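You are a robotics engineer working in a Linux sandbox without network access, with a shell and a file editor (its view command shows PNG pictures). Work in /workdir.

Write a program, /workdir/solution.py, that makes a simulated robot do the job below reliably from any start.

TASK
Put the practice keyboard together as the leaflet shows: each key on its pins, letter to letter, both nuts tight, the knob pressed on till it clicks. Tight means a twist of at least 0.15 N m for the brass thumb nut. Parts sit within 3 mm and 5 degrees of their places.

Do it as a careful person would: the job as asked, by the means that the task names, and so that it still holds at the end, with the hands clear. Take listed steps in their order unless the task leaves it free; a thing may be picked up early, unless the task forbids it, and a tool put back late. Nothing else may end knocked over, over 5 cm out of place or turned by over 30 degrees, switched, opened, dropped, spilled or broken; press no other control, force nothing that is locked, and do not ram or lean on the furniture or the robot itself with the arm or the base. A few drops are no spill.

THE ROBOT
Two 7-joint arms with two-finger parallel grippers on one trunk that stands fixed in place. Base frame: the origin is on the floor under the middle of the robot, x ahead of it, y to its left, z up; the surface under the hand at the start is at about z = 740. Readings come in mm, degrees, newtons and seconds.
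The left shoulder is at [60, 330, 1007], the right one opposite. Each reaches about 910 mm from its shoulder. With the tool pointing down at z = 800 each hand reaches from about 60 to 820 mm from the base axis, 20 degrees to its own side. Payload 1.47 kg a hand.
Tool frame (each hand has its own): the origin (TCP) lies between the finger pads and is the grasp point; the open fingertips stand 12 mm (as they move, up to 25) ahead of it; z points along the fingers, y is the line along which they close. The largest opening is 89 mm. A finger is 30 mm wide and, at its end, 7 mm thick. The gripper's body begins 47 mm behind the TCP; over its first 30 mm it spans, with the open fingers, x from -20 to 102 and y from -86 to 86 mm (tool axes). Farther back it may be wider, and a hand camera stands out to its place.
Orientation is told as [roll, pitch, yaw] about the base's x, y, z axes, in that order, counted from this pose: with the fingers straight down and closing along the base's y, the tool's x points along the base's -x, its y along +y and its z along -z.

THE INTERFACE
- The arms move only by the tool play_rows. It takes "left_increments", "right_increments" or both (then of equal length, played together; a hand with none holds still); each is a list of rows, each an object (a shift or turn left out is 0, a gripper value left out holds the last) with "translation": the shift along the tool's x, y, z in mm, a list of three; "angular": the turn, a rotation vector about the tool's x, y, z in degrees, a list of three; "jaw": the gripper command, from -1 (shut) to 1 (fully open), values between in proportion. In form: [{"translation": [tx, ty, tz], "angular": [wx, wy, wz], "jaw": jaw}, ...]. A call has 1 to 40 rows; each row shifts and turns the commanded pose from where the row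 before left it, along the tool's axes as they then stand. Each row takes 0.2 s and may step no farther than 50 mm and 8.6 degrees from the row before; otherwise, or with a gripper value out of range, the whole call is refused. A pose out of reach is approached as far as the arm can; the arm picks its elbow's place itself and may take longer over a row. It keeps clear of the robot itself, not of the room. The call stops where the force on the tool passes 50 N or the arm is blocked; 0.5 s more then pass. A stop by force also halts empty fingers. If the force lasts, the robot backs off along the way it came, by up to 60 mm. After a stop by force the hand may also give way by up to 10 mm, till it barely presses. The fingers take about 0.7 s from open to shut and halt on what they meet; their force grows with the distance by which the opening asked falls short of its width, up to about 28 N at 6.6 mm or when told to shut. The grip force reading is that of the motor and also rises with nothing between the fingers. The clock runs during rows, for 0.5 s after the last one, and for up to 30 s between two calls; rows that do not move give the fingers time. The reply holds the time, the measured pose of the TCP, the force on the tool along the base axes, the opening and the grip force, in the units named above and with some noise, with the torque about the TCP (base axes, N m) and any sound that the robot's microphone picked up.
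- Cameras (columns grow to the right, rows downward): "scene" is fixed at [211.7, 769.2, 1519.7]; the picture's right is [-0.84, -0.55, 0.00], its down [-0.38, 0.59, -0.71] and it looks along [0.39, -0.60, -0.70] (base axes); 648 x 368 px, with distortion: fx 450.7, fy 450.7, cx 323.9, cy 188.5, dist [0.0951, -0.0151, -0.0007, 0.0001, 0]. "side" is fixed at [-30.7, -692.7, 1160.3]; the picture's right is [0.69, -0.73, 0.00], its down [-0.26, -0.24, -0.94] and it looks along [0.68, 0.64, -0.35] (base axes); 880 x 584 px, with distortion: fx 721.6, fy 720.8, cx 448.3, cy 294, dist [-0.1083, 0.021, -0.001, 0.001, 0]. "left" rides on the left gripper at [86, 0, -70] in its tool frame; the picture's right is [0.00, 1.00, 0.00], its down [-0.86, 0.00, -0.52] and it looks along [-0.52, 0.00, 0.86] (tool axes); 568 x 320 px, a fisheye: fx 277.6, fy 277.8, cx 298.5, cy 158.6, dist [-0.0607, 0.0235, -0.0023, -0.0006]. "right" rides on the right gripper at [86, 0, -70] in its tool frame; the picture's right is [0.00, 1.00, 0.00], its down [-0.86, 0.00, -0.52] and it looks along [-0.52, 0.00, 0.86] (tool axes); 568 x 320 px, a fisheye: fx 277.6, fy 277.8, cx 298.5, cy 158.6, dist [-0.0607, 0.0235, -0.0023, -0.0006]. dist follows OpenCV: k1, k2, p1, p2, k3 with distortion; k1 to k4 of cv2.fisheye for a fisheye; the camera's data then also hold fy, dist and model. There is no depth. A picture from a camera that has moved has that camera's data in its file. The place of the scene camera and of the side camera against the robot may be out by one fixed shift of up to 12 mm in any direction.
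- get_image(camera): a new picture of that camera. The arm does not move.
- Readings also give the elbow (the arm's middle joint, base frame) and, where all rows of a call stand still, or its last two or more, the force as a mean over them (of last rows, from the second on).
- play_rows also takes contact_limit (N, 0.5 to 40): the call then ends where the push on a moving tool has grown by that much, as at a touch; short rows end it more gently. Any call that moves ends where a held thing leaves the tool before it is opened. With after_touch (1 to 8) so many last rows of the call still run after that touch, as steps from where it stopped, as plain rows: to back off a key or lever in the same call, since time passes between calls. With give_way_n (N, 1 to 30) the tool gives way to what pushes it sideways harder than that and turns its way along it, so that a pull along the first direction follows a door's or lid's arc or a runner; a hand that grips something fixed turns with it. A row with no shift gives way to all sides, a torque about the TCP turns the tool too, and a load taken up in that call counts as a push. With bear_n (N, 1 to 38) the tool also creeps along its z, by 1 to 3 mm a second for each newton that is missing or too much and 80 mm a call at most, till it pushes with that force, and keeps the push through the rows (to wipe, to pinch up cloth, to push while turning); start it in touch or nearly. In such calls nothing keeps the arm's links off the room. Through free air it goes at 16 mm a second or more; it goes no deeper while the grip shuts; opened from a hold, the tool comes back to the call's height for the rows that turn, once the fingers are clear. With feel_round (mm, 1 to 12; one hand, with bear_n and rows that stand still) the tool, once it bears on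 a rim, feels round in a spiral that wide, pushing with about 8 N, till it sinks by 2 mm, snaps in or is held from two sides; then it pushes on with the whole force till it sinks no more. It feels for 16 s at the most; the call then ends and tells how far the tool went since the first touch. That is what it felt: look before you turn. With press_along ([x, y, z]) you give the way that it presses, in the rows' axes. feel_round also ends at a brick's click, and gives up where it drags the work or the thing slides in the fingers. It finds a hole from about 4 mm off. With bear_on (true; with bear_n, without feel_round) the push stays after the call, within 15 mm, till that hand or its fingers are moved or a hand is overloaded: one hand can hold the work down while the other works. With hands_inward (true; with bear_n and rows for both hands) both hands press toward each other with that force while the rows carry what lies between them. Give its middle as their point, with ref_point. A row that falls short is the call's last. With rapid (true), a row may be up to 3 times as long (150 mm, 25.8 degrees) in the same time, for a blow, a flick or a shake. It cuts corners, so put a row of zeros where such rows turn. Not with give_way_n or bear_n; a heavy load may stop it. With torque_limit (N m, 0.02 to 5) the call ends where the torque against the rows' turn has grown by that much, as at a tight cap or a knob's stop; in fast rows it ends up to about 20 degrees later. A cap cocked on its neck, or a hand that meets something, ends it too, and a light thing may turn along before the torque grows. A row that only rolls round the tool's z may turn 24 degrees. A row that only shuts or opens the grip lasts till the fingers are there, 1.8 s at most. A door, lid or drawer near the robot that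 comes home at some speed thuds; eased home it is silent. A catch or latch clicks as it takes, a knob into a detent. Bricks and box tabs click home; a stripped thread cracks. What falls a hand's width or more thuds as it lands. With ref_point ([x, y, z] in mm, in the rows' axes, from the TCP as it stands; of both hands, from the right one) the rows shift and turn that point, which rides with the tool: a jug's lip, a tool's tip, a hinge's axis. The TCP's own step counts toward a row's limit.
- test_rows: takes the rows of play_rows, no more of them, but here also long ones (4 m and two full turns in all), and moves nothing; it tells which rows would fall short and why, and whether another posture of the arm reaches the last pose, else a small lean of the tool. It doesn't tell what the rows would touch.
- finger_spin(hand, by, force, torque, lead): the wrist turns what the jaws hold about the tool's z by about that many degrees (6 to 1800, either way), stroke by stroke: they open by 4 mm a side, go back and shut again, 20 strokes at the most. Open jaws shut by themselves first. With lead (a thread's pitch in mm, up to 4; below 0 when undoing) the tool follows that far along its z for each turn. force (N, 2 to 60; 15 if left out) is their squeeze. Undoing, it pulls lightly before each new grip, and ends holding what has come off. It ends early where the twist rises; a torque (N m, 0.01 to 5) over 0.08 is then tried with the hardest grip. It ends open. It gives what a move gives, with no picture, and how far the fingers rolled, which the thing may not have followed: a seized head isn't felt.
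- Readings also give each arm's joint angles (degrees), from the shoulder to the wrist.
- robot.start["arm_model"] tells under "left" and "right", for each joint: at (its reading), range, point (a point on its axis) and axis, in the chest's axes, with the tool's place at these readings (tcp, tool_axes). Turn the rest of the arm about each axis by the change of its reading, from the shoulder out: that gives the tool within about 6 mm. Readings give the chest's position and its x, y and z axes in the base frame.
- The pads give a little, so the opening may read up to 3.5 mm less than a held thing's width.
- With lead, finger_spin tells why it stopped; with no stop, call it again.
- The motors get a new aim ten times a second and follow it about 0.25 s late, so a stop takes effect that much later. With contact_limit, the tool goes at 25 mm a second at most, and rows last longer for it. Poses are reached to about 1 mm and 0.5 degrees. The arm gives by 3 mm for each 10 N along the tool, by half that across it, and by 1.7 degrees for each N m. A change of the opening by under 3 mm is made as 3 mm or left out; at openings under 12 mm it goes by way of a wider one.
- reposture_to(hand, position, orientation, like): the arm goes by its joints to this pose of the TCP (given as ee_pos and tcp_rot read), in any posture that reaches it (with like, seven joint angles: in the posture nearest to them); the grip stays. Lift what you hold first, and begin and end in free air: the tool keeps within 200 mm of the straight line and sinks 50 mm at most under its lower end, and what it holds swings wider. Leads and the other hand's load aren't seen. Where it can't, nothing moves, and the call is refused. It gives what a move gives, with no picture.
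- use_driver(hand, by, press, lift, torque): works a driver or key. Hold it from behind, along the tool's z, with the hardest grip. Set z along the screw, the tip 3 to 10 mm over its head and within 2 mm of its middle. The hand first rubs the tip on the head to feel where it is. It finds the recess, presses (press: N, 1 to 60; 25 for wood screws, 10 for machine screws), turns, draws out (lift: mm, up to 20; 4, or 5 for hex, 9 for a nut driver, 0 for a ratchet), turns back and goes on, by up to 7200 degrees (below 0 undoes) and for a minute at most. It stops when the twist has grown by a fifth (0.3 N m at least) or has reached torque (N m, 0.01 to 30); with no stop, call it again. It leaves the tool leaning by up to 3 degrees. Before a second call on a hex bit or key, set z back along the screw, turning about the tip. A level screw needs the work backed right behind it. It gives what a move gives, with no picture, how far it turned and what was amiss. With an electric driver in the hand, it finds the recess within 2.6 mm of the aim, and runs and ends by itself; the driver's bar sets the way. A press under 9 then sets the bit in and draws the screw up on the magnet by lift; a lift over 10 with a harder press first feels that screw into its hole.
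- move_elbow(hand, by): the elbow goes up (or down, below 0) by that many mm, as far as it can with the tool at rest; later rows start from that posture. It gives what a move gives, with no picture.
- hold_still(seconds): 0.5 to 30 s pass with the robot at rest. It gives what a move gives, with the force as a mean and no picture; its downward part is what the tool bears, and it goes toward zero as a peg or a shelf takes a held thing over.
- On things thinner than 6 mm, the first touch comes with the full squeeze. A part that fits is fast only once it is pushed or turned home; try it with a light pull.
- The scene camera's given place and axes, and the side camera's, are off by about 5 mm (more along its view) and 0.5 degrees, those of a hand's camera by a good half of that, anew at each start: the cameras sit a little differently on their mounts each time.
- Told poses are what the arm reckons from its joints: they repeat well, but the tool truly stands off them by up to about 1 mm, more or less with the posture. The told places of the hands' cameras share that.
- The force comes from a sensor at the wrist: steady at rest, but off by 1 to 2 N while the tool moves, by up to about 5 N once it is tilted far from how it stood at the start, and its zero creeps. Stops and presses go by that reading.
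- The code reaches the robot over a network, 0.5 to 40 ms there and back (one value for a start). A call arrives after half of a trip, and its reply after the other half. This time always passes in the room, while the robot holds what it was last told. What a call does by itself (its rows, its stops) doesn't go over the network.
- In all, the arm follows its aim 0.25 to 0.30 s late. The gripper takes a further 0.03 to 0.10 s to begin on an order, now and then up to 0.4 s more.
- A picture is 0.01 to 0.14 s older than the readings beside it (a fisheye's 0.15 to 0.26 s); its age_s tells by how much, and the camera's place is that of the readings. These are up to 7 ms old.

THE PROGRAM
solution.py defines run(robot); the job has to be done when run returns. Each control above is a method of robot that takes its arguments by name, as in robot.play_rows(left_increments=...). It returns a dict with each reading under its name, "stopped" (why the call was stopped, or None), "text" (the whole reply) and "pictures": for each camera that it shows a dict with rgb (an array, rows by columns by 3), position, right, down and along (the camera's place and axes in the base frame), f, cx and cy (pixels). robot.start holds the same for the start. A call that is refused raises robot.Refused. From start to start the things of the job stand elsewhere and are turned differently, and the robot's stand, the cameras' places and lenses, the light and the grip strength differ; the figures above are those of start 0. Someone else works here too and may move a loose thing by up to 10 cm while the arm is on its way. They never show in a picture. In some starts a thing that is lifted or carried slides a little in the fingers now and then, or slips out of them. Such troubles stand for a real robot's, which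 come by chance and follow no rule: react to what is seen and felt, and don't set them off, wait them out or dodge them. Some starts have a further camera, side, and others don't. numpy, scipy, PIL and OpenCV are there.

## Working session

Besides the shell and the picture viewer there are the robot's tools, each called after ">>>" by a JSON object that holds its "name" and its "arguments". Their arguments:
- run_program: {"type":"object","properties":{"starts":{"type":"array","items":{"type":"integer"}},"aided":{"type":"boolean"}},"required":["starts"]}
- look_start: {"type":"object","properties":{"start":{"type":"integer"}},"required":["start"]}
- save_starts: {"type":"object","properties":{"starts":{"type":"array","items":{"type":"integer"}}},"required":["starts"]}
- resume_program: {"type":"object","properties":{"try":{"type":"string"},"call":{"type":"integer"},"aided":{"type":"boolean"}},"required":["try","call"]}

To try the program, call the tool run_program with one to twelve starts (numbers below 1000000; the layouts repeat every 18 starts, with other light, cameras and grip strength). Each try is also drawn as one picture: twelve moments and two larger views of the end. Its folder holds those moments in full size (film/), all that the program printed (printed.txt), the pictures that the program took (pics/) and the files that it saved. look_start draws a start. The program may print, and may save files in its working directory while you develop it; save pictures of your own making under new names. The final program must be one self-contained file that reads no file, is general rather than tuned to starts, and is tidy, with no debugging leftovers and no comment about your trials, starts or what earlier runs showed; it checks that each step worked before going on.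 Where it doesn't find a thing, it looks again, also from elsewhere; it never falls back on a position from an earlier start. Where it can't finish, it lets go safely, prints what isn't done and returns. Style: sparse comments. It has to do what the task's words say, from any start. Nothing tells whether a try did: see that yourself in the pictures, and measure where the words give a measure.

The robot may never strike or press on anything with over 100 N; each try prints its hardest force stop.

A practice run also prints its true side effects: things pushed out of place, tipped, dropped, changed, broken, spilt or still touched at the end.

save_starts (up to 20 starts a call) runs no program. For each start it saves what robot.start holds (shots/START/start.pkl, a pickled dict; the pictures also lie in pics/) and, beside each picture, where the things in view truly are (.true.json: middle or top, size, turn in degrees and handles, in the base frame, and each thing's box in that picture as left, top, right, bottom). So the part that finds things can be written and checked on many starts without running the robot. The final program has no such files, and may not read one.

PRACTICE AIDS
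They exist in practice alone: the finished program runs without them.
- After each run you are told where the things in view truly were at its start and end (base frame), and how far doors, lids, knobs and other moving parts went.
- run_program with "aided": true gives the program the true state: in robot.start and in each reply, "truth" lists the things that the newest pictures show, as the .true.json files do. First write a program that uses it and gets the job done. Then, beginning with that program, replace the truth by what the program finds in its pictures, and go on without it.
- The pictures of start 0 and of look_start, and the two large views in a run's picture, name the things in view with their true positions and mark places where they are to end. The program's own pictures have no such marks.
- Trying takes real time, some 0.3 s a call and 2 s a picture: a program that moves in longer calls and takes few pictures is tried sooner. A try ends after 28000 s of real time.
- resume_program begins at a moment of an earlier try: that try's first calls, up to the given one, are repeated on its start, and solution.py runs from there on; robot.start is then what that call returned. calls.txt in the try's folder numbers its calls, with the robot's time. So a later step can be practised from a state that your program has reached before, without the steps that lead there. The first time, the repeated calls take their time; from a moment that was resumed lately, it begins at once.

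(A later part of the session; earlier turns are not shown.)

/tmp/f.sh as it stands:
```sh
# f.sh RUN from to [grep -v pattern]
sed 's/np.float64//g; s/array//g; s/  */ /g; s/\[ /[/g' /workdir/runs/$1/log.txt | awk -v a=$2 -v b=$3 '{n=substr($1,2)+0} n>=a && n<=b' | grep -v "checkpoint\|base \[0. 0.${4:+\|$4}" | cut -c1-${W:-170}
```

```bash
cd /workdir/dev; cat p1_core.py
```

```text
"""Puts the practice keyboard together: black keys, white keys, top panel, nuts, knob."""
import contextlib
import functools
import itertools
import math

import cv2
import numpy as np
from scipy.spatial import ConvexHull
from scipy.spatial.transform import Rotation

TABLE = 740.0
UP = np.array([0.0, 0.0, 1.0])
DOWN = np.diag([-1.0, 1.0, -1.0])
UPPER_ARM, FOREARM, FOREARM_SKEW, WRIST_LENGTH, WRIST_OFFSET = 297.7, 351.2, 12.75, 246.9, 76.0
FOLDED = 500.0


class Trouble(Exception):
    """A step did not come out as meant."""


# ---------------------------------------------------------------- poses

def turn(vector):
    return Rotation.from_rotvec(vector, degrees=True).as_matrix()


def turn_of(matrix):
    return Rotation.from_matrix(matrix).as_rotvec(degrees=True)


def frame(position=(0, 0, 0), axes=None):
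    pose = np.eye(4)
    pose[:3, 3] = position
    if axes is not None:
        pose[:3, :3] = axes
    return pose


def flat(x, y, z, yaw):
    return frame((x, y, z), turn([0, 0, yaw]))


def tool(position, yaw, lean=(0, 0)):
    return frame(position, turn([lean[0], lean[1], 0]) @ turn([0, 0, yaw]) @ DOWN)


def split(pose):
    """The yaw and lean that tool() makes this pose from."""
    axis = np.cross(-UP, pose[:3, 2])
    size = np.linalg.norm(axis)
    lean = axis * math.degrees(math.atan2(size, -pose[2, 2])) / max(size, 1e-9)
    level = turn(-lean) @ pose[:3, :3] @ DOWN
    return math.degrees(math.atan2(level[1, 0], level[0, 0])), lean[:2]


def inverse(pose):
    return np.linalg.inv(pose)


def apply(pose, points):
    return np.asarray(points, float) @ pose[:3, :3].T + pose[:3, 3]


def nudged(pose, change):
    return pose @ frame(change[:3], turn(change[3:6]))


def difference(pose, other):
    """The change that nudges one pose into the other."""
    change = inverse(pose) @ other
    return np.r_[change[:3, 3], turn_of(change[:3, :3])]


def within(change, mm, degrees):
    return np.linalg.norm(change[:3]) <= mm and np.linalg.norm(change[3:6]) <= degrees


def shifted(pose, by):
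    return frame(by) @ pose


def raised(pose, by):
    return shifted(pose, (0, 0, by))


def backed(pose, by):
    return pose @ frame((0, 0, -by))


def yaw_of(pose):
    return math.degrees(math.atan2(pose[1, 0], pose[0, 0]))


def wrap(angle):
    return (angle + 180.0) % 360.0 - 180.0


def tip_length(opening):
    return math.sqrt(55.0 ** 2 - ((opening - 17.0) / 2) ** 2) - 29.8


# ---------------------------------------------------------------- cameras

MOUNT = frame((86.0, 0.0, -70.0), turn([0, -31.15, 0]) @ turn([0, 0, 90]))


class View:
    """One picture from a hand's camera, with its lens and the pose it was taken from."""

    def __init__(self, picture, opening, mount, tool_pose):
        self.rgb = np.asarray(picture["rgb"], np.float32)
        self.focal = np.array([picture["f"], picture.get("fy", picture["f"])], float)
        self.centre = np.array([picture["cx"], picture["cy"]], float)
        self.dist = np.r_[picture.get("dist", ()), np.zeros(5)]
        self.fisheye = picture.get("model") == "fisheye"
        axes = np.stack([picture["right"], picture["down"], picture["along"]], 1)
        self.told = frame(picture["position"], Rotation.from_matrix(axes).as_matrix())
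        self.pose, self.tool, self.opening, self.masks = nudged(self.told, mount), tool_pose, opening, {}

    def pixels(self, points, pose=None):
        x, y, z = np.moveaxis(apply(inverse(self.pose if pose is None else pose), points), -1, 0)
        k = self.dist
        if self.fisheye:
            r = np.hypot(x, y) + 1e-9
            t = np.minimum(np.arctan2(r, z), 1.6)
            q = t * t
            scale = t * (1 + q * (k[0] + q * (k[1] + q * (k[2] + q * k[3])))) / r
            u, v = x * scale, y * scale
        else:
            z = np.maximum(z, 1e-3)
            x, y = np.clip(x / z, -1.3, 1.3), np.clip(y / z, -1.3, 1.3)
            q = x * x + y * y
            scale = 1 + q * (k[0] + q * (k[1] + q * k[4]))
            u = x * scale + 2 * k[2] * x * y + k[3] * (q + 2 * x * x)
            v = y * scale + 2 * k[3] * x * y + k[2] * (q + 2 * y * y)
        return np.stack([u, v], -1) * self.focal + self.centre

    def sample(self, pixels, image=None, how=cv2.INTER_LINEAR):
        grid = np.asarray(pixels, np.float32)
        rows = grid.reshape(1, -1, 2) if grid.ndim == 2 else grid
        found = cv2.remap(self.rgb if image is None else image, rows, None, how)
        return found[0] if grid.ndim == 2 else found

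    def clear(self, grow=2):
        """Mask of the pixels that show neither the fingers nor the lens's rim."""
        key = (grow, self.pose.tobytes())
        if key not in self.masks:
            v, u = np.ogrid[:self.rgb.shape[0], :self.rgb.shape[1]]
            mask = (np.hypot(u - self.centre[0], v - self.centre[1]) < 0.98 * self.focal[0]).astype(np.uint8)
            mask[[0, -1]] = mask[:, [0, -1]] = 0
            for side, block in itertools.product((-1, 1), finger_blocks(self.opening)):
                corners = self.pixels(apply(self.tool, block * (1, side, 1)))
                cv2.fillConvexPoly(mask, cv2.convexHull(np.round(corners).astype(np.int32)), 0)
            self.masks[key] = cv2.erode(mask, np.ones((2 * grow + 1,) * 2, np.uint8))
        return self.masks[key]

    def from_above(self, area, z, step):
        """The plane at height z as a picture whose rows run along x and columns along y."""
        x, y = np.mgrid[area[0]:area[1]:step, area[2]:area[3]:step]
        pixels = self.pixels(np.stack([x, y, np.full(x.shape, float(z))], -1))
        return self.sample(pixels), self.sample(pixels, self.clear(4), cv2.INTER_NEAREST) > 0


def box(xs, ys, zs):
    return np.array(list(itertools.product(xs, ys, zs)), float)


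def finger_blocks(opening):
    half, tip = opening / 2, tip_length(opening)
    return [box((-15, 15), (half, half + 7), (tip - 42, tip)),
            box((-10, 10), (half, half + 13), (tip - 42, tip - 18)),
            np.vstack([box((-15, 15), (half - 1, half + 18), (tip - 40,)),
                       box((-15, 15), (half - 10, half + 55), (tip - 75,))])]


# ---------------------------------------------------------------- arms

class Arm:
    def __init__(self, robot, name):
        self.robot, self.name = robot, name
        self.side = 1 if name == "left" else -1
        self.reply = robot.start
        point = robot.start["arm_model"][name]["point"][1]
        self.shoulder = np.array(robot.start["chest position"]) + point
        self.home = tool((320, 340 * self.side, 1090), 28 * self.side)
        self.mount, self.parked, self.clicked, self.balked = np.zeros(6), False, False, []
        self.resync()

    def call(self, control, **arguments):
        try:
            self.reply = getattr(self.robot, control)(**arguments)
        except self.robot.Refused as refusal:
            raise Trouble(f"{control} was refused: {refusal}")
        sounds = self.reply["text"].partition("heard:")[2].partition("\n")[0]
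        self.clicked |= "snap" in sounds or "click" in sounds
        return self.reply["stopped"]

    def read(self, what):
        return np.array(self.reply[f"{self.name}_{what}"], float)

    @property
    def pose(self):
        axes = Rotation.from_euler("xyz", self.read("tcp_rot"), degrees=True).as_matrix()
        return frame(self.read("ee_pos"), axes @ DOWN)

    @property
    def opening(self):
        return float(self.read("gripper_width"))

    @property
    def load(self):
        return np.r_[self.read("ft_force"), self.read("moment")]

    def resync(self):
        self.aim, self.trust = self.pose, 1
        self.wind = self.winding(self.aim, self.read("joint angles")[6] + 180)

    def bearing(self, position):
        return math.degrees(math.atan2(position[1] - self.shoulder[1], position[0] - self.shoulder[0]))

    def winding(self, pose, near=180):
        """The tool's yaw against the arm's bearing; the last joint allows 5 to 355."""
        bearing = np.arctan2(pose[..., 1, 3] - self.shoulder[1], pose[..., 0, 3] - self.shoulder[0])
        yaw = np.arctan2(-pose[..., 0, 1] - pose[..., 1, 0], pose[..., 1, 1] - pose[..., 0, 0])
        return near + wrap(self.side * np.degrees(yaw - bearing) - near)

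    def wrist(self, pose):
        """The way from the shoulder to the wrist at this pose."""
        z = pose[..., :3, 2]
        behind = pose[..., :3, 3] - WRIST_LENGTH * z - self.shoulder
        across = behind - (behind * z).sum(-1, keepdims=True) * z
        return behind - WRIST_OFFSET * across / np.linalg.norm(across, axis=-1, keepdims=True)

    def slack(self, pose):
        """How many mm the arm could still stretch at this pose; it bends no further than to FOLDED."""
        return UPPER_ARM + FOREARM - np.linalg.norm(self.wrist(pose), axis=-1)

    def bend(self, pose):
        """How many degrees the hand is bent down from the forearm; at 0 the wrist flips over."""
        wrist, z = self.wrist(pose), pose[..., :3, 2]
        length, level = np.linalg.norm(wrist, axis=-1), np.linalg.norm(wrist[..., :2], axis=-1)
        slope = np.arccos(np.clip((length ** 2 + FOREARM ** 2 - UPPER_ARM ** 2) / (2 * length * FOREARM), -1, 1))
        slope += math.radians(FOREARM_SKEW) - np.arctan2(wrist[..., 2], level)
        return np.degrees(np.arcsin(-z[..., 2] * np.cos(slope) - (z * wrist)[..., :2].sum(-1) / level * np.sin(slope)))

    def within_reach(self, pose, slack=6):
        """The pose, leant outward or inward as far as the arm needs it."""
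        outward = math.radians(self.bearing(pose[:3, 3]))
        more = turn([math.sin(outward), -math.cos(outward), 0])
        pose = pose.copy()
        for _ in range(60):
            now = self.slack(pose)
            if slack <= now <= FOLDED - 15:
                break
            pose[:3, :3] = (more if now < slack else more.T) @ pose[:3, :3]
        return pose

    def rows(self, poses, step=48.0, angle=8.3):
        rows, last = [], self.aim
        for pose in poses:
            shift = pose[:3, 3] - last[:3, 3]
            spin = turn_of(last[:3, :3].T @ pose[:3, :3])
            count = max(1, math.ceil(np.linalg.norm(shift) / step), math.ceil(np.linalg.norm(spin) / angle))
            for i in range(count):
                axes = last[:3, :3] @ turn(spin * i / count)
                rows.append({"translation": (axes.T @ shift / count).tolist(), "angular": (spin / count).tolist()})
            last = pose
        return rows

    def play(self, rows, **options):
        return self.call("play_rows", **{self.name + "_increments": rows}, **options)

    def follow(self, poses, step=48.0, opening=None):
        """Moves through free air."""
        rows = self.rows(poses, step)
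        if opening is not None:
            rows[0]["jaw"] = jaw_for(opening)
        for first in range(0, len(rows), 40):
            stopped = self.play(rows[first:first + 40])
            if self.hindered():
                self.balk([self.aim] + poses)
            if stopped:
                self.resync()
                raise Trouble(f"the {self.name} arm was stopped: {stopped}")
        self.aim = poses[-1].copy()
        self.wind = self.winding(self.aim, self.read("joint angles")[6] + 180)
        if self.astray():
            self.rest()
            if self.astray():
                self.resync()
                raise Trouble(f"the {self.name} arm fell short")

    def hindered(self):
        return "out of reach" in self.reply["text"] or "leant on" in self.reply["text"]

    def balk(self, poses):
        """Backs away along a path whose end the arm could not get to, and remembers the place."""
        self.resync()
        self.balked.append((poses[-1][:2, 3], 50))
        here = np.argmin([np.linalg.norm(difference(self.aim, pose)) for pose in poses])
        self.play(self.rows(poses[max(here - 1, 0)::-1][:6])[:40])
        self.resync()
        raise Trouble(f"a place was out of the {self.name} arm's reach")

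    def shuns(self, poses):
        return sum(np.linalg.norm(poses[..., :2, 3] - place, axis=-1) < radius for place, radius in self.balked)

    def error(self):
        return difference(self.aim, self.pose)

    def astray(self):
        return not within(self.error(), 6, 2)

    def sweep(self, start, goal, wind):
        """Poses from start to goal that turn the wrist the way it can go; also the final winding."""
        end = self.winding(goal, wind)
        if not -6 <= end <= 366:
            end %= 360
        lean, lean_end = split(start)[1], split(goal)[1]
        shift = goal[:3, 3] - start[:3, 3]
        yaw_change = self.side * (end - wind) + self.bearing(goal[:3, 3]) - self.bearing(start[:3, 3])
        count = math.ceil(max(np.linalg.norm(shift) / 45, (abs(yaw_change) + np.linalg.norm(lean_end - lean)) / 7.3))
        poses = []
        for part in np.r_[0.35, 1:count, count - 0.35] / count if count > 1 else []:
            position = start[:3, 3] + shift * part
            yaw = self.bearing(position) + self.side * (wind + (end - wind) * part)
            poses.append(self.within_reach(tool(position, yaw, lean + (lean_end - lean) * part), 4))
        return poses + [goal], end

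    def path(self, goals):
        poses, last, wind = [], self.aim, self.wind
        for goal in goals:
            more, wind = self.sweep(last, goal, wind)
            poses += more
            last = goal
        return poses

    def move(self, *goals, **options):
        self.follow(self.path(goals), **options)

    def settle(self, goal):
        """Moves to a pose nearby and corrects till the readings agree with it."""
        self.move(goal)
        for _ in range(3):
            error = difference(self.pose, goal)
            if within(error * (1, 1, 0.4, 0.5, 0.5, 1), 0.35, 0.17):
                break
            self.follow([nudged(self.aim, 0.85 * error)])

    def touch(self, goal, limit, step):
        """Goes straight to the goal unless it meets something; tells how many mm were left."""
        start, way = self.aim, goal[:3, 3] - self.aim[:3, 3]
        rows = self.rows([goal], max(step, np.linalg.norm(way) / 39))
        if not self.play(rows, contact_limit=limit):
            if self.hindered():
                self.balk([start, goal])
            self.aim = goal.copy()
            return 0.0
        part = np.clip((self.pose[:3, 3] - start[:3, 3]) @ way / (way @ way), 0, 1)
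        spin = turn_of(start[:3, :3].T @ goal[:3, :3])
        self.aim = frame(start[:3, 3] + part * way, start[:3, :3] @ turn(part * spin))
        return max(0.01, (1 - part) * float(np.linalg.norm(way)))

    def bear(self, rows, force):
        """Plays rows while pushing along the tool."""
        stopped = self.play(rows, bear_n=force)
        self.resync()
        if stopped:
            raise Trouble(f"the {self.name} arm was stopped: {stopped}")

    def unwind(self):
        """Turns the wrist away from its end stop, if it stands near it."""
        angle = self.read("joint angles")[6]
        if abs(angle) > 160:
            away = turn([0, 0, -math.copysign(25, angle) * self.side])
            self.follow([frame(self.aim[:3, 3], away @ self.aim[:3, :3])])

    def flipped(self):
        """Whether the shoulder or wrist has turned over; the told height is then out by some mm."""
        angles = self.read("joint angles")
        return angles[5] < 0 or max(abs(angles[[0, 2, 4]])) > 120 or abs(angles[0] - angles[2]) > 200

    def unflip(self):
        """Takes a flipped arm back to its usual posture, high over the table."""
        if self.flipped():
            angles = self.read("joint angles")  #dev
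            position = [460.0, 200.0 * self.side, 1040.0]
            up = self.within_reach(raised(self.aim, max(0, 960 - self.aim[2, 3])))
            self.play(self.rows([up, frame(position, self.aim[:3, :3])])[:40])
            with contextlib.suppress(Trouble):
                self.call("reposture_to", hand=self.name, position=position, orientation=[0, 0, 90 * self.side],
                          like=[0, 0, 0, 105, 0, 75, -70])
                self.balked = []
            log('unflip', angles, self.read("joint angles"), self.pose[:3, 3])  #dev
            self.resync()
            self.lift_elbow()

    def lift_elbow(self):
        """Brings an elbow that has swung out to a side back up, clear of what stands round the table."""
        line = self.aim[:3, 3] - WRIST_LENGTH * self.aim[:3, 2] - self.shoulder
        line /= np.linalg.norm(line)
        out = self.read("elbow") - self.shoulder
        out -= (out @ line) * line
        top = np.linalg.norm(out) * np.linalg.norm(line[:2])
        if out[2] < 0.87 * top and top - out[2] > 10:
            before = (self.pose, self.read("elbow"), self.read("joint angles"))  #dev
            with contextlib.suppress(Trouble):
                self.call("move_elbow", hand=self.name, by=float(top - out[2]))
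            log('elbow', round(top - out[2]), before[1], self.read("elbow"), before[2][6], self.read("joint angles")[6], difference(before[0], self.pose), self.reply['stopped'])  #dev
            self.resync()

    def grip(self, opening):
        for _ in range(3):
            if not self.play([{"jaw": jaw_for(opening)}]):
                break
            self.resync()
        return self.opening

    def rest(self):
        """Waits till the arm stands; the commanded pose is the running mean of what the readings then say of it."""
        self.call("hold_still", seconds=0.5)
        if not self.astray():
            self.trust = min(self.trust + 1, 8)
            self.aim = nudged(self.aim, self.error() / self.trust)

    def look(self):
        self.rest()
        picture = self.robot.get_image(camera=self.name)["pictures"][self.name]
        return View(picture, self.opening, self.mount, self.pose)

    def eye_on(self, target, distance, yaw, pitch=0.0, most=270):
        """The tool pose from which the hand's camera looks at a point."""
        for more in range(0, 90, 5):
            pose = frame(target, turn([0, 0, yaw + self.side * more]) @ turn([0, pitch, 0]) @ DOWN @ MOUNT[:3, :3])
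            pose = pose @ frame((0, 0, -distance)) @ inverse(MOUNT)
            if 15 < self.winding(pose) < most:
                break
        return self.within_reach(pose)


def jaw_for(opening):
    return float(np.clip(opening / 44.5 - 1, -1, 1))
```

```bash
cd /workdir/dev; cat p2_fit.py; cat harness.py
```

```text
# ---------------------------------------------------------------- fitting outlines to pictures

class Outline:
    """Points on a thing's edges, each with the way out of the thing and the colour step across the edge."""

    def __init__(self):
        self.points, self.tangents, self.outward, self.step = (np.zeros((0, 3)) for _ in range(4))
        self.tags = np.zeros(0, str)

    def add(self, points, tangents, outward, step, tag):
        count = len(points)
        for name, value in (("points", points), ("tangents", tangents), ("outward", outward), ("step", step)):
            setattr(self, name, np.vstack([getattr(self, name), np.broadcast_to(value, (count, 3))]))
        self.tags = np.r_[self.tags, np.broadcast_to(tag, count)]
        return self

    def line(self, a, b, step, tag="", spacing=4.0, outward=None):
        """Seen from above, the thing lies to the left of the way from a to b."""
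        a, b = np.array(a, float), np.array(b, float)
        length = np.linalg.norm(b - a)
        along = (b - a) / length
        count = max(1, round(length / spacing))
        inset = min(1.0, length / 4)
        places = inset + (np.arange(count) + 0.5) / count * (length - 2 * inset)
        outward = np.cross(along, UP) if outward is None else outward
        return self.add(a + places[:, None] * along, along, outward, step, tag)

    def ring(self, centre, radius, step, tag="", count=16):
        angles = np.arange(count) * 2 * np.pi / count
        outward = np.stack([np.cos(angles), np.sin(angles), 0 * angles], 1)
        return self.add(np.array(centre) + radius * outward, np.cross(UP, outward), outward, step, tag)

    def loop(self, corners, z, step, tag="", spacing=4.0):
        for a, b in zip(corners, corners[1:] + corners[:1]):
            if math.dist(a, b) > 1:
                self.line((*a, z), (*b, z), step, tag, spacing)
        return self

    def join(self, other, shift=0.0):
        return self.add(other.points + shift, other.tangents, other.outward, other.step, other.tags)

    def moved(self, pose):
        axes = pose[:3, :3].T
        return Outline().add(apply(pose, self.points), self.tangents @ axes, self.outward @ axes, self.step, self.tags)

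    def only(self, keep):
        part = Outline()
        for name in vars(self):
            setattr(part, name, getattr(self, name)[keep])
        return part


def find_edges(view, camera, pose, outline, reach, clear):
    """Looks across each projected point, up to reach pixels, for the expected colour step."""
    pixels = view.pixels(apply(pose, outline.points), camera)
    along = view.pixels(apply(pose, outline.points + 0.2 * outline.tangents), camera) - pixels
    out = view.pixels(apply(pose, outline.points + 0.2 * outline.outward), camera) - pixels
    along /= np.linalg.norm(along, axis=1, keepdims=True) + 1e-9
    normal = along[:, ::-1] * (1, -1)
    normal *= np.where((normal * out).sum(1) < 0, -1, 1)[:, None]
    offsets = np.arange(-reach - 1.25, reach + 1.26, 0.25)
    grid = pixels[:, None] + offsets[None, :, None] * normal[:, None]
    colour = sum(view.sample(grid + side * along[:, None], how=cv2.INTER_CUBIC) for side in (-0.7, 0, 0.7)) / 3
    level = (colour * outline.step[:, None]).sum(2)
    drop = level[:, :-8] - level[:, 8:]
    offsets = offsets[4:-4]
    peaks = (drop[:, 1:-1] >= drop[:, :-2]) & (drop[:, 1:-1] > drop[:, 2:])
    merit = np.where(peaks, drop[:, 1:-1] * (1 - 0.35 * (offsets[1:-1] / reach) ** 2), 0)
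    best = merit.argmax(1) + 1
    row = np.arange(len(best))
    before, top, after = drop[row, best - 1], drop[row, best], drop[row, best + 1]
    offset = offsets[best] + 0.125 * np.clip((before - after) / np.minimum(before - 2 * top + after, -1e-6), -1, 1)
    found = pixels + offset[:, None] * normal
    seen = view.sample(pixels, clear, cv2.INTER_NEAREST) > 0
    strong = seen & (merit.max(1) > 7) & (view.sample(found, clear, cv2.INTER_NEAREST) > 0)
    return found, normal, strong, seen


class Fit:
    """Adjusts numbers so that outlines fall on edges; layout(numbers) gives (camera, pose) for each shot."""

    def __init__(self, shots, layout, spread, reaches, start=None):
        spread = np.array(spread, float)
        masks = [view.clear() for view, _ in shots]
        x = np.zeros(len(spread)) if start is None else np.array(start, float)

        def misses(numbers):
            return np.concatenate([((view.pixels(apply(pose, outline.points), camera) - found) * normal).sum(1)
                                   for (view, outline), (camera, pose), (found, normal, _, _)
                                   in zip(shots, layout(numbers), edges)])

        for reach in reaches:
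            edges = [find_edges(view, camera, pose, outline, reach, mask)
                     for (view, outline), (camera, pose), mask in zip(shots, layout(x), masks)]
            strong = np.concatenate([edge[2] for edge in edges])
            miss = misses(x)
            slope = np.stack([(misses(x + 0.01 * unit) - miss) / 0.01 for unit in np.eye(len(x))], 1)
            change = np.zeros(len(x))
            for scale in np.geomspace(reach, max(0.3, reach / 7), 6):
                weight = strong / (1 + ((miss + slope @ change) / scale) ** 2) ** 2 / max(0.35, reach / 5) ** 2
                stiffness = slope.T @ (weight[:, None] * slope) + np.diag(spread ** -2.0)
                change = -np.linalg.solve(stiffness, slope.T @ (weight * miss) + x / spread ** 2)
            x = x + change
        self.x = x
        self.miss = misses(x)
        self.seen = np.concatenate([edge[3] for edge in edges])
        self.strong, self.good = strong, strong & (np.abs(self.miss) < 0.8)
        self.tags = np.concatenate([outline.tags for _, outline in shots])
        self.doubt = np.sqrt(np.diag(np.linalg.inv(stiffness)))

    def share(self, *tags):
        chosen = self.seen & (np.isin(self.tags, tags) if tags else True)
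        return self.good[chosen].sum() / max(chosen.sum(), 1)

    def count(self, *tags):
        return int((self.good & (np.isin(self.tags, tags) if tags else True)).sum())


def fit_pose(views, outline, pose, spread, reaches):
    """The pose of a thing; spread tells how far each of its six numbers may be out."""
    fit = Fit([(view, outline) for view in views], lambda x: [(view.pose, nudged(pose, x)) for view in views],
              spread, reaches)
    fit.pose = nudged(pose, fit.x)
    return fit


# ---------------------------------------------------------------- the keyboard's base
# Its frame: x from the low keys to the high ones, y toward the back, z up from the table.

PITCH, LOW_C_X = 23.5, -60.0
DOT_Y, WHITE_PIN_Y, BLACK_PIN_Y, REAR_PIN_Y = -83.0, -52.0, -10.0, 64.0
FLOOR_Z, FELT_Z, SEAT_Z, PIN_Z, DECK_Z = 20.0, 21.4, 22.0, 34.0, 39.5
BASE_X, BASE_Y, WELL_X, WELL_Y = (-149.7, 147.3), (-93.0, 89.0), (-72.5, 117.0), (-76.0, 77.0)
NOTES = ("low C", "D", "E", "F", "G", "A", "B", "high C")
DOT_COLOURS = ((205, 40, 35), (235, 135, 40), (225, 205, 50), (50, 165, 70), (50, 175, 220), (150, 105, 215),
               (235, 150, 200), (205, 40, 35))
BRIGHT = np.array([0.3, 0.59, 0.11])
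REDDER = np.array([0.7, 0.0, -0.7])


def base_outline():
    outline = Outline()
    for i in range(8):
        outline.ring((LOW_C_X + i * PITCH, DOT_Y, FLOOR_Z), 7.1, (0.65, 0.5, -0.2), "dot")
    for i in range(7):
        y = -66.45 + 6.48 * i
        outline.line((-137, y - 1.5, DECK_Z), (-88, y - 1.5, DECK_Z), -BRIGHT, "slot", 10)
        outline.line((-88, y + 1.5, DECK_Z), (-137, y + 1.5, DECK_Z), -BRIGHT, "slot", 10)
    for y in (WHITE_PIN_Y, BLACK_PIN_Y, REAR_PIN_Y):
        outline.line((-50, y - 8.15, FELT_Z), (100, y - 8.15, FELT_Z), REDDER, "felt", 8)
    for y in (WHITE_PIN_Y, BLACK_PIN_Y):
        outline.line((100, y + 8.15, FELT_Z), (-50, y + 8.15, FELT_Z), REDDER, "felt", 8)
    return outline


def spot_base(view):
    """A rough pose of the base from its row of coloured dots, or None."""
    area, step = (330, 800, -400, 500), 1.5
    picture, seen = view.from_above(area, TABLE + FLOOR_Z, step)
    red, green, blue = np.moveaxis(np.log(picture + 20), -1, 0)
    rim = np.zeros((17, 17), np.float32)
    cv2.circle(rim, (8, 8), 7, 1)
    around = lambda image: cv2.filter2D(image, -1, rim / rim.sum())
    inside = lambda image: cv2.GaussianBlur(image, (0, 0), 2)
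    warm = np.log(picture[..., 0] + picture[..., 1] + 30)
    dot = np.clip(inside(warm) - around(warm), -0.3, 0.6) * np.clip(around(blue - red) * 3, 0, 1) * seen
    tint = np.clip(inside(blue - green), -0.5, 0.5) * np.clip(dot, 0, None)
    best = (2.2, None)
    for yaw in np.arange(-135, -44.9, 1.5):
        along = turn([0, 0, yaw])[:2, 0] * PITCH / step
        total = 0
        for i, sign in enumerate((0, -1, -1, -1, 0, 1, 1, 0)):
            rows, columns = (i - 3.5) * along
            move = np.float32([[1, 0, -columns], [0, 1, -rows]])
            total = total + cv2.warpAffine((dot + sign * tint).astype(np.float32), move, dot.shape[::-1])
        row, column = np.unravel_index(total.argmax(), total.shape)
        if total[row, column] > best[0]:
            middle = flat(area[0] + row * step, area[2] + column * step, TABLE, yaw)
            best = (total[row, column], middle @ frame((-LOW_C_X - 3.5 * PITCH, -DOT_Y, 0)))
    return best[1]


def locate_base(view):
    """The base as one picture shows it, whether or not that camera is calibrated."""
    pose = spot_base(view)
    if pose is None:
        return None
    outline = base_outline()
    pose = fit_pose([view], outline.only(outline.tags != "slot"), pose, (6, 6, 6, 0.3, 0.3, 2), (5, 4, 3, 2)).pose
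    fit = fit_pose([view], outline, pose, (3, 3, 3, 0.3, 0.3, 1), (2, 1.5, 1.5))
    return fit if fit.count("dot") > 60 and fit.share() > 0.55 else None


def calibrate(views, fits):
    """A hand camera's offset on its mount and the base's pose, from views of the base at several yaws."""
    first = fits[0].pose
    base = flat(first[0, 3], first[1, 3], TABLE, yaw_of(first))
    place = lambda x: base @ flat(x[6], x[7], x[8], x[9])
    marks = box((-60, 105), (-83, 64), (20,))
    spread = np.array([4, 4, 5, 0.4, 0.4, 0.4, 20, 20, 0.3, 5])

    def apart(x):
        gaps = [apply(inverse(nudged(view.told, x)) @ place(x), marks) - apply(inverse(view.pose) @ fit.pose, marks)
                for view, fit in zip(views, fits)]
        return np.r_[np.ravel(gaps) / 0.5, x / spread]

    x = np.zeros(10)
    for _ in range(3):
        miss = apart(x)
        slope = np.stack([(apart(x + 0.01 * unit) - miss) / 0.01 for unit in np.eye(10)], 1)
        x = x - np.linalg.lstsq(slope, miss, rcond=None)[0]
    wobble = np.tile([0.1, 0.1, 0.15], len(views))
    layout = lambda x: [(shifted(nudged(view.told, x), x[10 + 3 * i:13 + 3 * i]), place(x))
                        for i, view in enumerate(views)]
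    fit = Fit([(view, base_outline()) for view in views], layout, np.r_[spread, wobble], (2, 1.5, 1.5),
              np.r_[x, 0 * wobble])
    fit.mount, fit.pose = fit.x[:6], place(fit.x)
    return fit


# ---------------------------------------------------------------- development harness
import pickle as _pk, time as _tm
_LOG = open('log.txt', 'w')
_VIEWS = []
_NOW = [0.0, 0]
def log(*a):
    np.set_printoptions(precision=2, suppress=True, linewidth=200)
    print(f'[{_NOW[1]} {_NOW[0]:.0f}]', *a, file=_LOG, flush=True)
class _Spy:
    def __init__(s, r):
        s._r = r; s.start = r.start; s.Refused = r.Refused; s._calls = open('mycalls.txt', 'w')
    def __getattr__(s, name):
        f = getattr(s._r, name)
        def call(**k):
            r = f(**k)
            _NOW[1] += 1; _NOW[0] = r.get('time', _NOW[0])
            h = k.get('hand') or ('left' if 'left_increments' in k else 'right' if 'right_increments' in k else None)
            opts = {a: (len(b) if a.endswith('increments') else b) for a, b in k.items()}
            extra = ' | '.join(l for l in r['text'].split('\n') if not l.startswith(('time', 'left_', 'right_', 'chest', 'left joints', 'right joints')))
            rd = ' '.join(str(r.get(h + '_' + q)) for q in ('ee_pos', 'tcp_rot', 'ft_force', 'moment', 'gripper_width', 'finger_force', 'joint angles', 'elbow')) if h and name != 'test_rows' else ''
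            print(_NOW[1], _NOW[0], name, opts, rd, extra, file=s._calls, flush=True)
            return r
        return call
def dump(v, name='survey.pkl'):
    d = dict(vars(v)); d['rgb'] = cv2.imencode('.png', v.rgb.astype(np.uint8))[1]; d['call'] = _NOW[1]
    d = {k: x for k, x in d.items() if k not in ('masks', 'classes', 'cold')}
    with open(name, 'ab') as f: _pk.dump(d, f)
_look = Arm.look
def _look2(self):
    v = _look(self)
    dump(v, 'views.pkl')
    _VIEWS.append(1); v.number = len(_VIEWS) - 1
    log('view', v.number, self.name)
    return v
Arm.look = _look2
SHAPES = {s.name: s for s in WHITE_KEYS + [BLACK_KEY, PANEL, NUT, KNOB, BASE]}
RESUME = None
LIMIT, SKIP = 1e9, ()
def skipped(job, shape): return shape.name in SKIP
def checkpoint(job):
    part = lambda p: {k: (v.name if k == 'shape' else v) for k, v in vars(p).items() if k != 'views'}
    d = {k: v for k, v in vars(job).items() if k not in ('arms', 'loose', 'fitted', 'views', 'arm', 'held')}
    d['which'] = job.arms.index(job.arm)
    d['parts'] = [[part(p) for p in l] for l in (job.loose, job.fitted, [job.held] if job.held else [])]
    d['armstate'] = [{k: v for k, v in vars(a).items() if k not in ('robot', 'reply')} for a in job.arms]
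    import gzip
    _pk.dump(d, gzip.open(f'state_{_NOW[1]}.pkl', 'wb')); log('checkpoint', _NOW[1])
def restore(job):
    if not RESUME: return False
    import gzip
    d = _pk.load(gzip.open(f'/workdir/runs/{RESUME[0]}/state_{RESUME[1]}.pkl', 'rb')); _NOW[1] = RESUME[1]
    for a, st in zip(job.arms, d.pop('armstate')): vars(a).update(st)
    held = []
    for l, ps in zip((job.loose, job.fitted, held), d.pop('parts')):
        for st in ps:
            p = Part(SHAPES[st.pop('shape')], st['pose']); vars(p).update(st); l.append(p)
    job.arm = job.arms[d.pop('which')]; job.held = held[0] if held else None
    vars(job).update(d)
    return True
_run = run
def run(robot):
    t = _tm.time()
    try:
        _run(_Spy(robot))
    finally:
        log('real', _tm.time() - t, 'cpu', _tm.process_time())
```

```bash
cd /workdir/dev; sed -n 1,250p p3_parts.py
```

```text
# ---------------------------------------------------------------- the loose parts
# A key's frame has the base's y, so that it only moves along x and z to its seat.

def slab(xs, ys, zs, top_xs=None, top_ys=None):
    ring = lambda x, y, z: np.array([(x[0], y[0], z), (x[1], y[0], z), (x[1], y[1], z), (x[0], y[1], z)], float)
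    return ring(xs, ys, zs[0]), ring(top_xs or xs, top_ys or ys, zs[1])


def drum(radii, zs):
    angles = np.arange(24) * np.pi / 12
    return tuple(np.stack([r * np.cos(angles), r * np.sin(angles), 0 * angles + z], 1) for r, z in zip(radii, zs))


class Shape:
    """A part as convex pieces, with the colour step at its rim and the marks on its top."""

    def __init__(self, name, pieces, step=None, marks=None):
        self.name, self.pieces, self.marks, self.step = name, pieces, marks or Outline(), step
        self.upright, self.angle, self.roll = self, 0, np.eye(4)
        self.corners = np.vstack([np.vstack(piece) for piece in pieces])
        self.low, self.high = self.corners.min(0), self.corners.max(0)
        self.middle = (self.low + self.high) / 2
        self.faces = [np.unique(ConvexHull(np.vstack(piece)).equations.round(6), axis=0) for piece in pieces]
        self.edges = Outline()
        for lower, upper in pieces:
            for a, b in [*zip(lower, np.roll(lower, 1, 0)), *zip(upper, np.roll(upper, 1, 0)), *zip(lower, upper)]:
                spacing = 1.5 if 8 < math.dist(a[:2], b[:2]) < 15 else 3.5
                self.edges.line(a, b, BRIGHT if step is None else step, "rim", spacing, outward=UP)

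    def blocks(self, eye, points, before=np.inf):
        """Which sight lines from the eye through the points meet the part."""
        hit = np.zeros(len(points), bool)
        for faces in self.faces:
            closing = (points - eye) @ faces[:, :3].T
            when = -(faces[:, :3] @ eye + faces[:, 3]) / np.where(np.abs(closing) < 1e-9, 1e-9, closing)
            enter = np.where(closing < 0, when, 0).max(1)
            hit |= (enter < np.where(closing >= 0, when, np.inf).min(1)) & (enter < before)
        return hit

    def outline(self, view, pose):
        eye = apply(inverse(pose), view.pose[:3, 3])
        points = self.edges.points
        side = np.cross(self.edges.tangents, points - eye)
        side /= np.linalg.norm(side, axis=1, keepdims=True) + 1e-9
        plus, minus = self.blocks(eye, points + 0.05 * side), self.blocks(eye, points - 0.05 * side)
        shown = (plus != minus) & (self.step is not None)
        rim = self.edges.only(shown)
        rim.outward = np.where(plus[:, None], -side, side)[shown]
        return rim.join(self.marks.only(~self.blocks(eye, self.marks.points, 0.995)))


KEY_FRONT, KEY_NOTCH, KEY_REAR, KEY_TOP, KEY_DOT_Y = -74.0, -26.0, 76.0, 16.0, -57.5
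SLOT_EDGES = LOW_C_X - PITCH / 2 + np.r_[np.arange(5) * 3 * PITCH / 5, (3 + np.arange(8) * 4 / 7) * PITCH, 8 * PITCH]
SLOT_X = (SLOT_EDGES[:-1] + SLOT_EDGES[1:]) / 2
WHITE_SLOTS, BLACK_SLOTS = (0, 2, 4, 5, 7, 9, 11, 12), (1, 3, 6, 8, 10)


def white_key(index):
    slot, centre = WHITE_SLOTS[index], LOW_C_X + index * PITCH
    tail = (SLOT_EDGES[slot] - centre + 0.5, SLOT_EDGES[slot + 1] - centre - 0.5)
    tint = np.array(DOT_COLOURS[index]) - 235.0
    marks = Outline().ring((0, KEY_DOT_Y, KEY_TOP), 8.6, tint / np.abs(tint).sum(), "dot", 24)
    marks.ring((SLOT_X[slot] - centre, REAR_PIN_Y, KEY_TOP), 2.5, -BRIGHT, "hole", 8)
    right = [(11.25, KEY_FRONT), (11.25, KEY_NOTCH), (tail[1], KEY_NOTCH), (tail[1], KEY_REAR)]
    left = [(tail[0], KEY_REAR), (tail[0], KEY_NOTCH), (-11.25, KEY_NOTCH), (-11.25, KEY_FRONT)]
    marks.loop(right + left, KEY_TOP, (0.1, 0.3, 0.6), "rim", 3.0)
    return Shape(NOTES[index], [slab((-11.25, 11.25), (KEY_FRONT, KEY_NOTCH), (0, KEY_TOP)),
                                slab(tail, (KEY_NOTCH - 1, KEY_REAR), (0, KEY_TOP))], marks=marks)


def panel_marks():
    marks = Outline().loop([(-110, -4), (110, -4), (110, 4), (-110, 4)], 12, (0.6, 0.4, 0), "stripe")
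    for x in (-136, 136):
        marks.ring((x, 0, 12), 3.3, (0, -0.4, -0.6), "hole", 10)
    return marks


def black_marks():
    marks = Outline().ring((0, REAR_PIN_Y, KEY_TOP), 2.5, -BRIGHT, "hole", 12)
    return marks.line((-5, -20.5, 27), (5, -20.5, 27), -REDDER, "end", 1.2).line(
        (5.5, 75.6, KEY_TOP), (-5.5, 75.6, KEY_TOP), -REDDER, "end", 1.2)


WHITE_KEYS = [white_key(index) for index in range(8)]
BLACK_KEY = Shape("black key", [slab((-5.75, 5.75), (-24.5, 75.6), (0, KEY_TOP)),
                                slab((-5.75, 5.75), (-24.5, 37.5), (KEY_TOP, 27), (-5, 5), (-20.5, 37.5))],
                  (-0.5, -0.3, -0.3), black_marks())
PANEL = Shape("top panel", [slab((-150, 150), (-25, 25), (0, 12))], -REDDER, panel_marks())
GOLD_RIM, GOLD_TOP = (0.4, 0.3, -1.0), (0.4, 0.6, -0.7)
NUT = Shape("nut", [drum((10.9, 11.85), (2.4, 11.5)), drum((11.85, 10.15), (11.5, 16))], GOLD_RIM,
            Outline().ring((0, 0, 16), 10.15, GOLD_TOP, "top", 24))
KNOB = Shape("knob", [drum((11.1, 11.8), (0.8, 10.6)), drum((11.8, 10.6), (10.6, 18))], GOLD_RIM,
             Outline().ring((0, 0, 18), 10.6, GOLD_TOP, "top", 24))


def is_round(shape):
    return shape.upright in (NUT, KNOB)


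def spins(shape):
    return is_round(shape) and shape.angle != 90


def tumbled(shape, angle):
    """A part as it comes to rest when rolled over by about this angle."""
    marks, axes = shape.marks.only(shape.marks.tags == "dot"), turn([0, angle, 0])
    pieces = {KNOB: [drum((11.9, 10.6), (0.5, 17.3))],
              NUT: NUT.pieces + [drum((8.7, 8.7), (0, 2.4))]}.get(shape, shape.pieces)
    corners = np.vstack([ring for piece in pieces for ring in piece])
    if shape in WHITE_KEYS:
        for x, y in ((0, WHITE_PIN_Y), (shape.pieces[1][0][:, 0].mean(), REAR_PIN_Y)):
            marks.ring((x, y, 0), 2.5, -BRIGHT, "hole", 8)
    if is_round(shape):
        marks.ring((0, 0, 0.4), 3.3, -BRIGHT, "hole", 12)
    else:
        faces = ConvexHull(corners @ axes.T).equations
        face = max(faces[faces[:, 2] < -0.98], key=lambda face: face @ np.r_[axes @ shape.middle, 1])
        axes = turn(np.degrees(np.cross(face[:3], -UP))) @ axes
    roll = frame((-axes[0] @ shape.middle, 0, -(corners @ axes[2]).min()), axes)
    rolled = Shape(shape.name, [tuple(apply(roll, ring) for ring in piece) for piece in pieces],
                   -REDDER if shape.step is None else shape.step, marks.moved(roll))
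    rolled.upright, rolled.angle, rolled.roll = shape, angle, roll
    return rolled


TUMBLED = {shape: [tumbled(shape, angle) for angle in ((90, 180) if is_round(shape) else (90, 180, -90))]
           for shape in (*WHITE_KEYS, BLACK_KEY, NUT, KNOB)}


class Part:
    def __init__(self, shape, pose, merit=1.0):
        self.shape, self.pose, self.merit = shape, pose, merit

    @property
    def centre(self):
        return apply(self.pose, self.shape.middle)

    def hides(self, view, points):
        local = inverse(self.pose)
        return self.shape.blocks(apply(local, view.pose[:3, 3]), apply(local, points), 0.99)

    def distance(self, points):
        """How far points lie beside the part, seen from above."""
        corners = apply(self.pose, self.shape.corners)[:, :2].astype(np.float32)
        middle, size, angle = cv2.minAreaRect(corners)
        local = (np.asarray(points)[..., :2] - middle) @ turn([0, 0, angle])[:2, :2]
        return np.linalg.norm(np.maximum(np.abs(local) - np.array(size) / 2, 0), axis=-1)


def fit_shape(views, shape, pose, spread, reaches):
    """Like fit_pose, but turning about the part's middle and with its rim as each view sees it."""
    middle = frame(shape.middle)
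    place = lambda x: nudged(pose @ middle, x) @ inverse(middle)
    spread = np.r_[spread, [0.5] * 2 * (len(views) - 1)]
    layout = lambda x: [(shifted(view.pose, (*x[4 + 2 * i:6 + 2 * i], 0)) if i else view.pose, place(x))
                        for i, view in enumerate(views)]
    fit = None
    for stage in reaches:
        now = pose if fit is None else place(fit.x)
        fit = Fit([(view, shape.outline(view, now)) for view in views], layout, spread, stage, fit and fit.x)
    fit.pose = place(fit.x)
    return fit


# ---------------------------------------------------------------- finding parts on the table

PALE, DARK, GOLD, BLUE = range(4)
UNSEEN = 9.0


def ramp(values, low, high):
    return np.clip((values - low) / (high - low), 0, 1)


def classify(view):
    """For each pixel, how pale, dark, golden, blue or wooden it is, judged against the table top."""
    if not hasattr(view, "classes"):
        soft = cv2.GaussianBlur(view.rgb, (0, 0), 0.8)
        warmth = np.log((soft[..., 0] + 12) / (soft[..., 2] + 12))
        light = (soft @ BRIGHT).astype(np.float32)
        likely = ((view.clear(6) > 0) & (warmth > 0.2) & (warmth < 1.1)
                  & (soft[..., 1] > 0.65 * soft[..., 0]) & (light > 60))
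        usual = np.median(warmth[likely]) if likely.sum() > 2000 else 0.55
        weight = (likely & (np.abs(warmth - usual) < 0.25)).astype(np.float32) + 1e-5
        spread = lambda image: cv2.blur(cv2.blur(image, (31, 31)), (31, 31))
        shine = light / np.maximum(spread(light * weight) / spread(weight), 50)
        grey = ramp(warmth, 0.7 * usual, 0.35 * usual)
        blue = ramp(warmth, -0.35, -0.6) * ramp(soft[..., 2] - soft[..., 0], 12, 22)
        dark = np.maximum(ramp(shine, 0.55, 0.4), grey * ramp(shine, 0.75, 0.6)) * (1 - blue)
        gold = ramp(warmth, usual + 0.35, usual + 0.7) * (1 - dark) * (soft[..., 1] > 0.55 * soft[..., 0])
        pale = grey * ramp(shine, 0.65, 0.85) * (1 - blue)
        wood = np.clip(1 - pale - dark - gold - blue, 0, 1) * (soft[..., 1] > 0.6 * soft[..., 0])
        view.classes = np.dstack([pale, dark, gold, blue]).astype(np.float32), wood.astype(np.float32)
        view.cold = ramp(warmth, 0.8 * usual, 0.4 * usual).astype(np.float32)
        view.warm = ramp(warmth, usual + 0.15, usual + 0.45) * (soft[..., 1] > 0.55 * soft[..., 0])
    return view.classes


def sharpness(view, points):
    """How well a view shows the table at these points."""
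    ray = view.pose[:3, 3] - points
    distance = np.linalg.norm(ray, axis=-1)
    return (view.focal[0] / distance) ** 2 * np.maximum(ray[..., 2] / distance, 0) ** 3


class Chart:
    """What several views together show on the table, seen from above."""
    corner, step, size = np.array([160.0, -620.0]), 2.0, (440, 730)

    def __init__(self, views):
        x, y = np.mgrid[:self.size[0], :self.size[1]] * self.step + self.corner[:, None, None]
        self.points = points = np.stack([x, y, np.full(x.shape, TABLE + 14)], -1)
        total, self.cover, self.bare = 0, 0, False
        for view in views:
            pixels, ground, clear = view.pixels(points), view.pixels(points - 14 * UP), view.clear(4)
            sharp = sharpness(view, points).astype(np.float32)
            weight = sharp * view.sample(pixels, clear, cv2.INTER_NEAREST)
            kinds, wood = classify(view)
            total = total + weight[..., None] * view.sample(pixels, kinds)
            self.cover = self.cover + weight
            self.bare = self.bare | (view.sample(ground, wood * clear) > 0.6) & (sharp > 0.01)
        self.classes = total / (self.cover[..., None] + 1e-3)

    def clear_off(self, parts):
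        for part in parts:
            covered = part.distance(self.points) < 3
            self.classes[covered], self.bare = 0, self.bare | covered

    @classmethod
    def cells(cls, points):
        return (np.asarray(points)[..., :2] - cls.corner) / cls.step

    @classmethod
    def index(cls, points):
        cells = np.round(cls.cells(points)).astype(np.int32)
        return tuple(np.clip(cells[..., i], 0, cls.size[i] - 1) for i in (0, 1))

    def bars(self, kind, length, width, rim, least):
        """Places where a bar of this kind stands out from what lies round it: (score, x, y, direction)."""
        image = np.ascontiguousarray(self.classes[..., kind])
        half = int((length / 2 + rim) / self.step) + 2
        row, column = np.mgrid[-half:half + 1, -half:half + 1] * self.step
        best, heading = np.full(image.shape, -1.0, np.float32), np.zeros(image.shape)
        for angle in np.arange(0, 180, 450 / length) if length > width else [0]:
            c, s = math.cos(math.radians(angle)), math.sin(math.radians(angle))
            along, across = np.abs(row * c + column * s), np.abs(column * c - row * s)
            inside = ramp(along - length / 2, 1, -1) * ramp(across - width / 2, 1, -1)
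            beside = (along < length / 2) * (np.abs(across - width / 2 - rim) < 3)
```

```bash
cd /workdir/runs; ls 030_start124 | tr '\n' ' '; W=170 sh /tmp/f.sh 030_start124 470 560 | head -80; cat 030_start124/printed.txt | tail -20
```

```text
calls.txt film film.png log.txt mycalls.txt pics printed.txt solution.py state_117.pkl state_150.pkl state_161.pkl state_184.pkl state_231.pkl state_255.pkl state_277.pkl state_299.pkl state_326.pkl state_349.pkl state_375.pkl state_401.pkl state_420.pkl state_457.pkl state_476.pkl state_50.pkl state_507.pkl state_522.pkl state_72.pkl state_94.pkl survey.pkl views.pkl [471 708] down 0.8 [-0.33 0.33 -0.77 -0.1 0. 0.04] [0.2 -0.4 -0.6 0.04 0.03 -0.02]
[476 712] view 71 left
[476 712] base [0.1 -0.08 0.3 0. 0. -0.02] 283 70 0 0.95 [0.06 0.05 0.02]
[476 712] seated high C [-0.18 0.56 -1.03 0.06 -0.02 -0.08] 1.3 120 0.81 dot 24
[476 712] plan top panel 0 [743.87 82.53 745.03] left 35 66
[479 717] view 72 left
[479 717] take top panel 0 0.96 0 [0.75 0.65 0.05 0. 0. 0.08]
[484 722] gripped 0.0 50.0 [0.28 -0.14 0.14 -0.1 0. -0.15]
[488 727] view 73 left
[488 727] held [-1.35 0.45 -2.78 0.1 3.38 -0.15] 136 0.8 dot 0 50.0
[488 727] base [-0.79 0.01 0.13 0. -0. 0.21] 150 27 0 0.93 [0.08 0.11 0.04]
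[493 731] down 14.2 [-0.19 -0.12 -14.18 0. -0. -0.08] [-1.4 -0.4 -2. 0.17 0.12 -0.33]
[499 737] down 11.2 [0.9 0.37 -11.18 0.2 0.1 0.32] [-1.4 -0.7 -1.2 0.06 0.14 -0.35]
[505 742] down 11.7 [0.15 -0.39 -11.68 0.1 0.4 0.42] [0.2 -0.1 -1.2 0.06 0.06 -0.08]
[507 744] TROUBLE the left arm fell short [639.3 130. 827. ]
[511 752] laid 12.077431015825482 50.4
[516 759] view 74 left
[519 762] view 75 left
[522 766] view 76 left
[522 766] guesses
[522 766] parts 3 nut[418. -261.]0.96 knob[524. 500.]0.95 nut[627. -183.]0.91 top panel[410. 143.]0.79 
[522 766] plan top panel 0 [409.77 143.16 745.3 ] left 8 66
[525 774] view 77 left
[525 774] take top panel 0 0.96 0 [1.24 -0.05 0.2 -0. 0. 0.02]
[530 779] gripped 0.0 50.0 [-0.44 -0.93 0.16 -0. -0. 0.1 ]
[534 784] view 78 left
[534 784] held [-0.51 0.04 -0.95 -0.02 1.5 -0.17] 138 0.81 dot 0 50.0
[534 784] base [1.83 0.33 -0.07 0. -0. -1.01] 14 0 0 0.06 [0.29 0.33 0.14]
[534 784] base [6.25 -1.04 0.33 -0. -0. 0.08] 23 0 0 0.1 [0.18 0.23 0.12]
[537 795] elbow 114 [280.9 445. 1169.1] [181. 321. 1278.9] -114.9 -144.3 [-0.25 0.2 -0.53 0.11 -0.1 -0.1 ] None
[539 796] view 79 left
[539 796] base [1.15 0.89 -0.02 0. 0. -0.73] 18 20 0 0.2 [0.27 0.23 0.07]
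[539 796] base [6.18 1.6 0.04 0. 0. -0.61] 21 20 0 0.21 [0.17 0.19 0.06]
[542 800] view 80 left
[542 800] base [-0.45 -0.28 -0.02 0. 0. -0.69] 10 2 0 0.19 [0.29 0.22 0.09]
[542 800] base [-0.97 -5.13 -0.02 0. -0. 1.75] 10 4 0 0.18 [0.22 0.25 0.11]
[545 804] view 81 left
[549 809] laid 14.897613674242393 50.0
[552 814] real 803.9032735824585 cpu 39.201843199
    if self.sight_base(view) or (guess := spot_base(view)) is not None and self.sight_base(view, guess):
       ~~~~~~~~~~~~~~~^^^^^^
  File "solution.py", line 1800, in sight_base
    fit = fit_pose([view], marks, guess, (3, 3, lift, 0.01, 0.01, 1), reaches)
  File "solution.py", line 567, in fit_pose
    fit = Fit([(view, outline) for view in views], lambda x: [(view.pose, nudged(pose, x)) for view in views],
              spread, reaches)
  File "solution.py", line 539, in __init__
    edges = [find_edges(view, camera, pose, outline, reach, mask)
             ~~~~~~~~~~^^^^^^^^^^^^^^^^^^^^^^^^^^^^^^^^^^^^^^^^^^
  File "solution.py", line 509, in find_edges
    colour = sum(view.sample(grid + side * along[:, None], how=cv2.INTER_CUBIC) for side in (-0.7, 0, 0.7)) / 3
             ~~~^^^^^^^^^^^^^^^^^^^^^^^^^^^^^^^^^^^^^^^^^^^^^^^^^^^^^^^^^^^^^^^^^^^^^^^^^^^^^^^^^^^^^^^^^^^
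  File "solution.py", line 509, in <genexpr>
    colour = sum(view.sample(grid + side * along[:, None], how=cv2.INTER_CUBIC) for side in (-0.7, 0, 0.7)) / 3
                 ~~~~~~~~~~~^^^^^^^^^^^^^^^^^^^^^^^^^^^^^^^^^^^^^^^^^^^^^^^^^^^
  File "solution.py", line 143, in sample
    found = cv2.remap(self.rgb if image is None else image, rows, None, how)
cv2.error: OpenCV(4.12.0) /io/opencv/modules/imgproc/src/imgwarp.cpp:1703: error: (-215:Assertion failed) !_map1.empty() in function 'remap'
```

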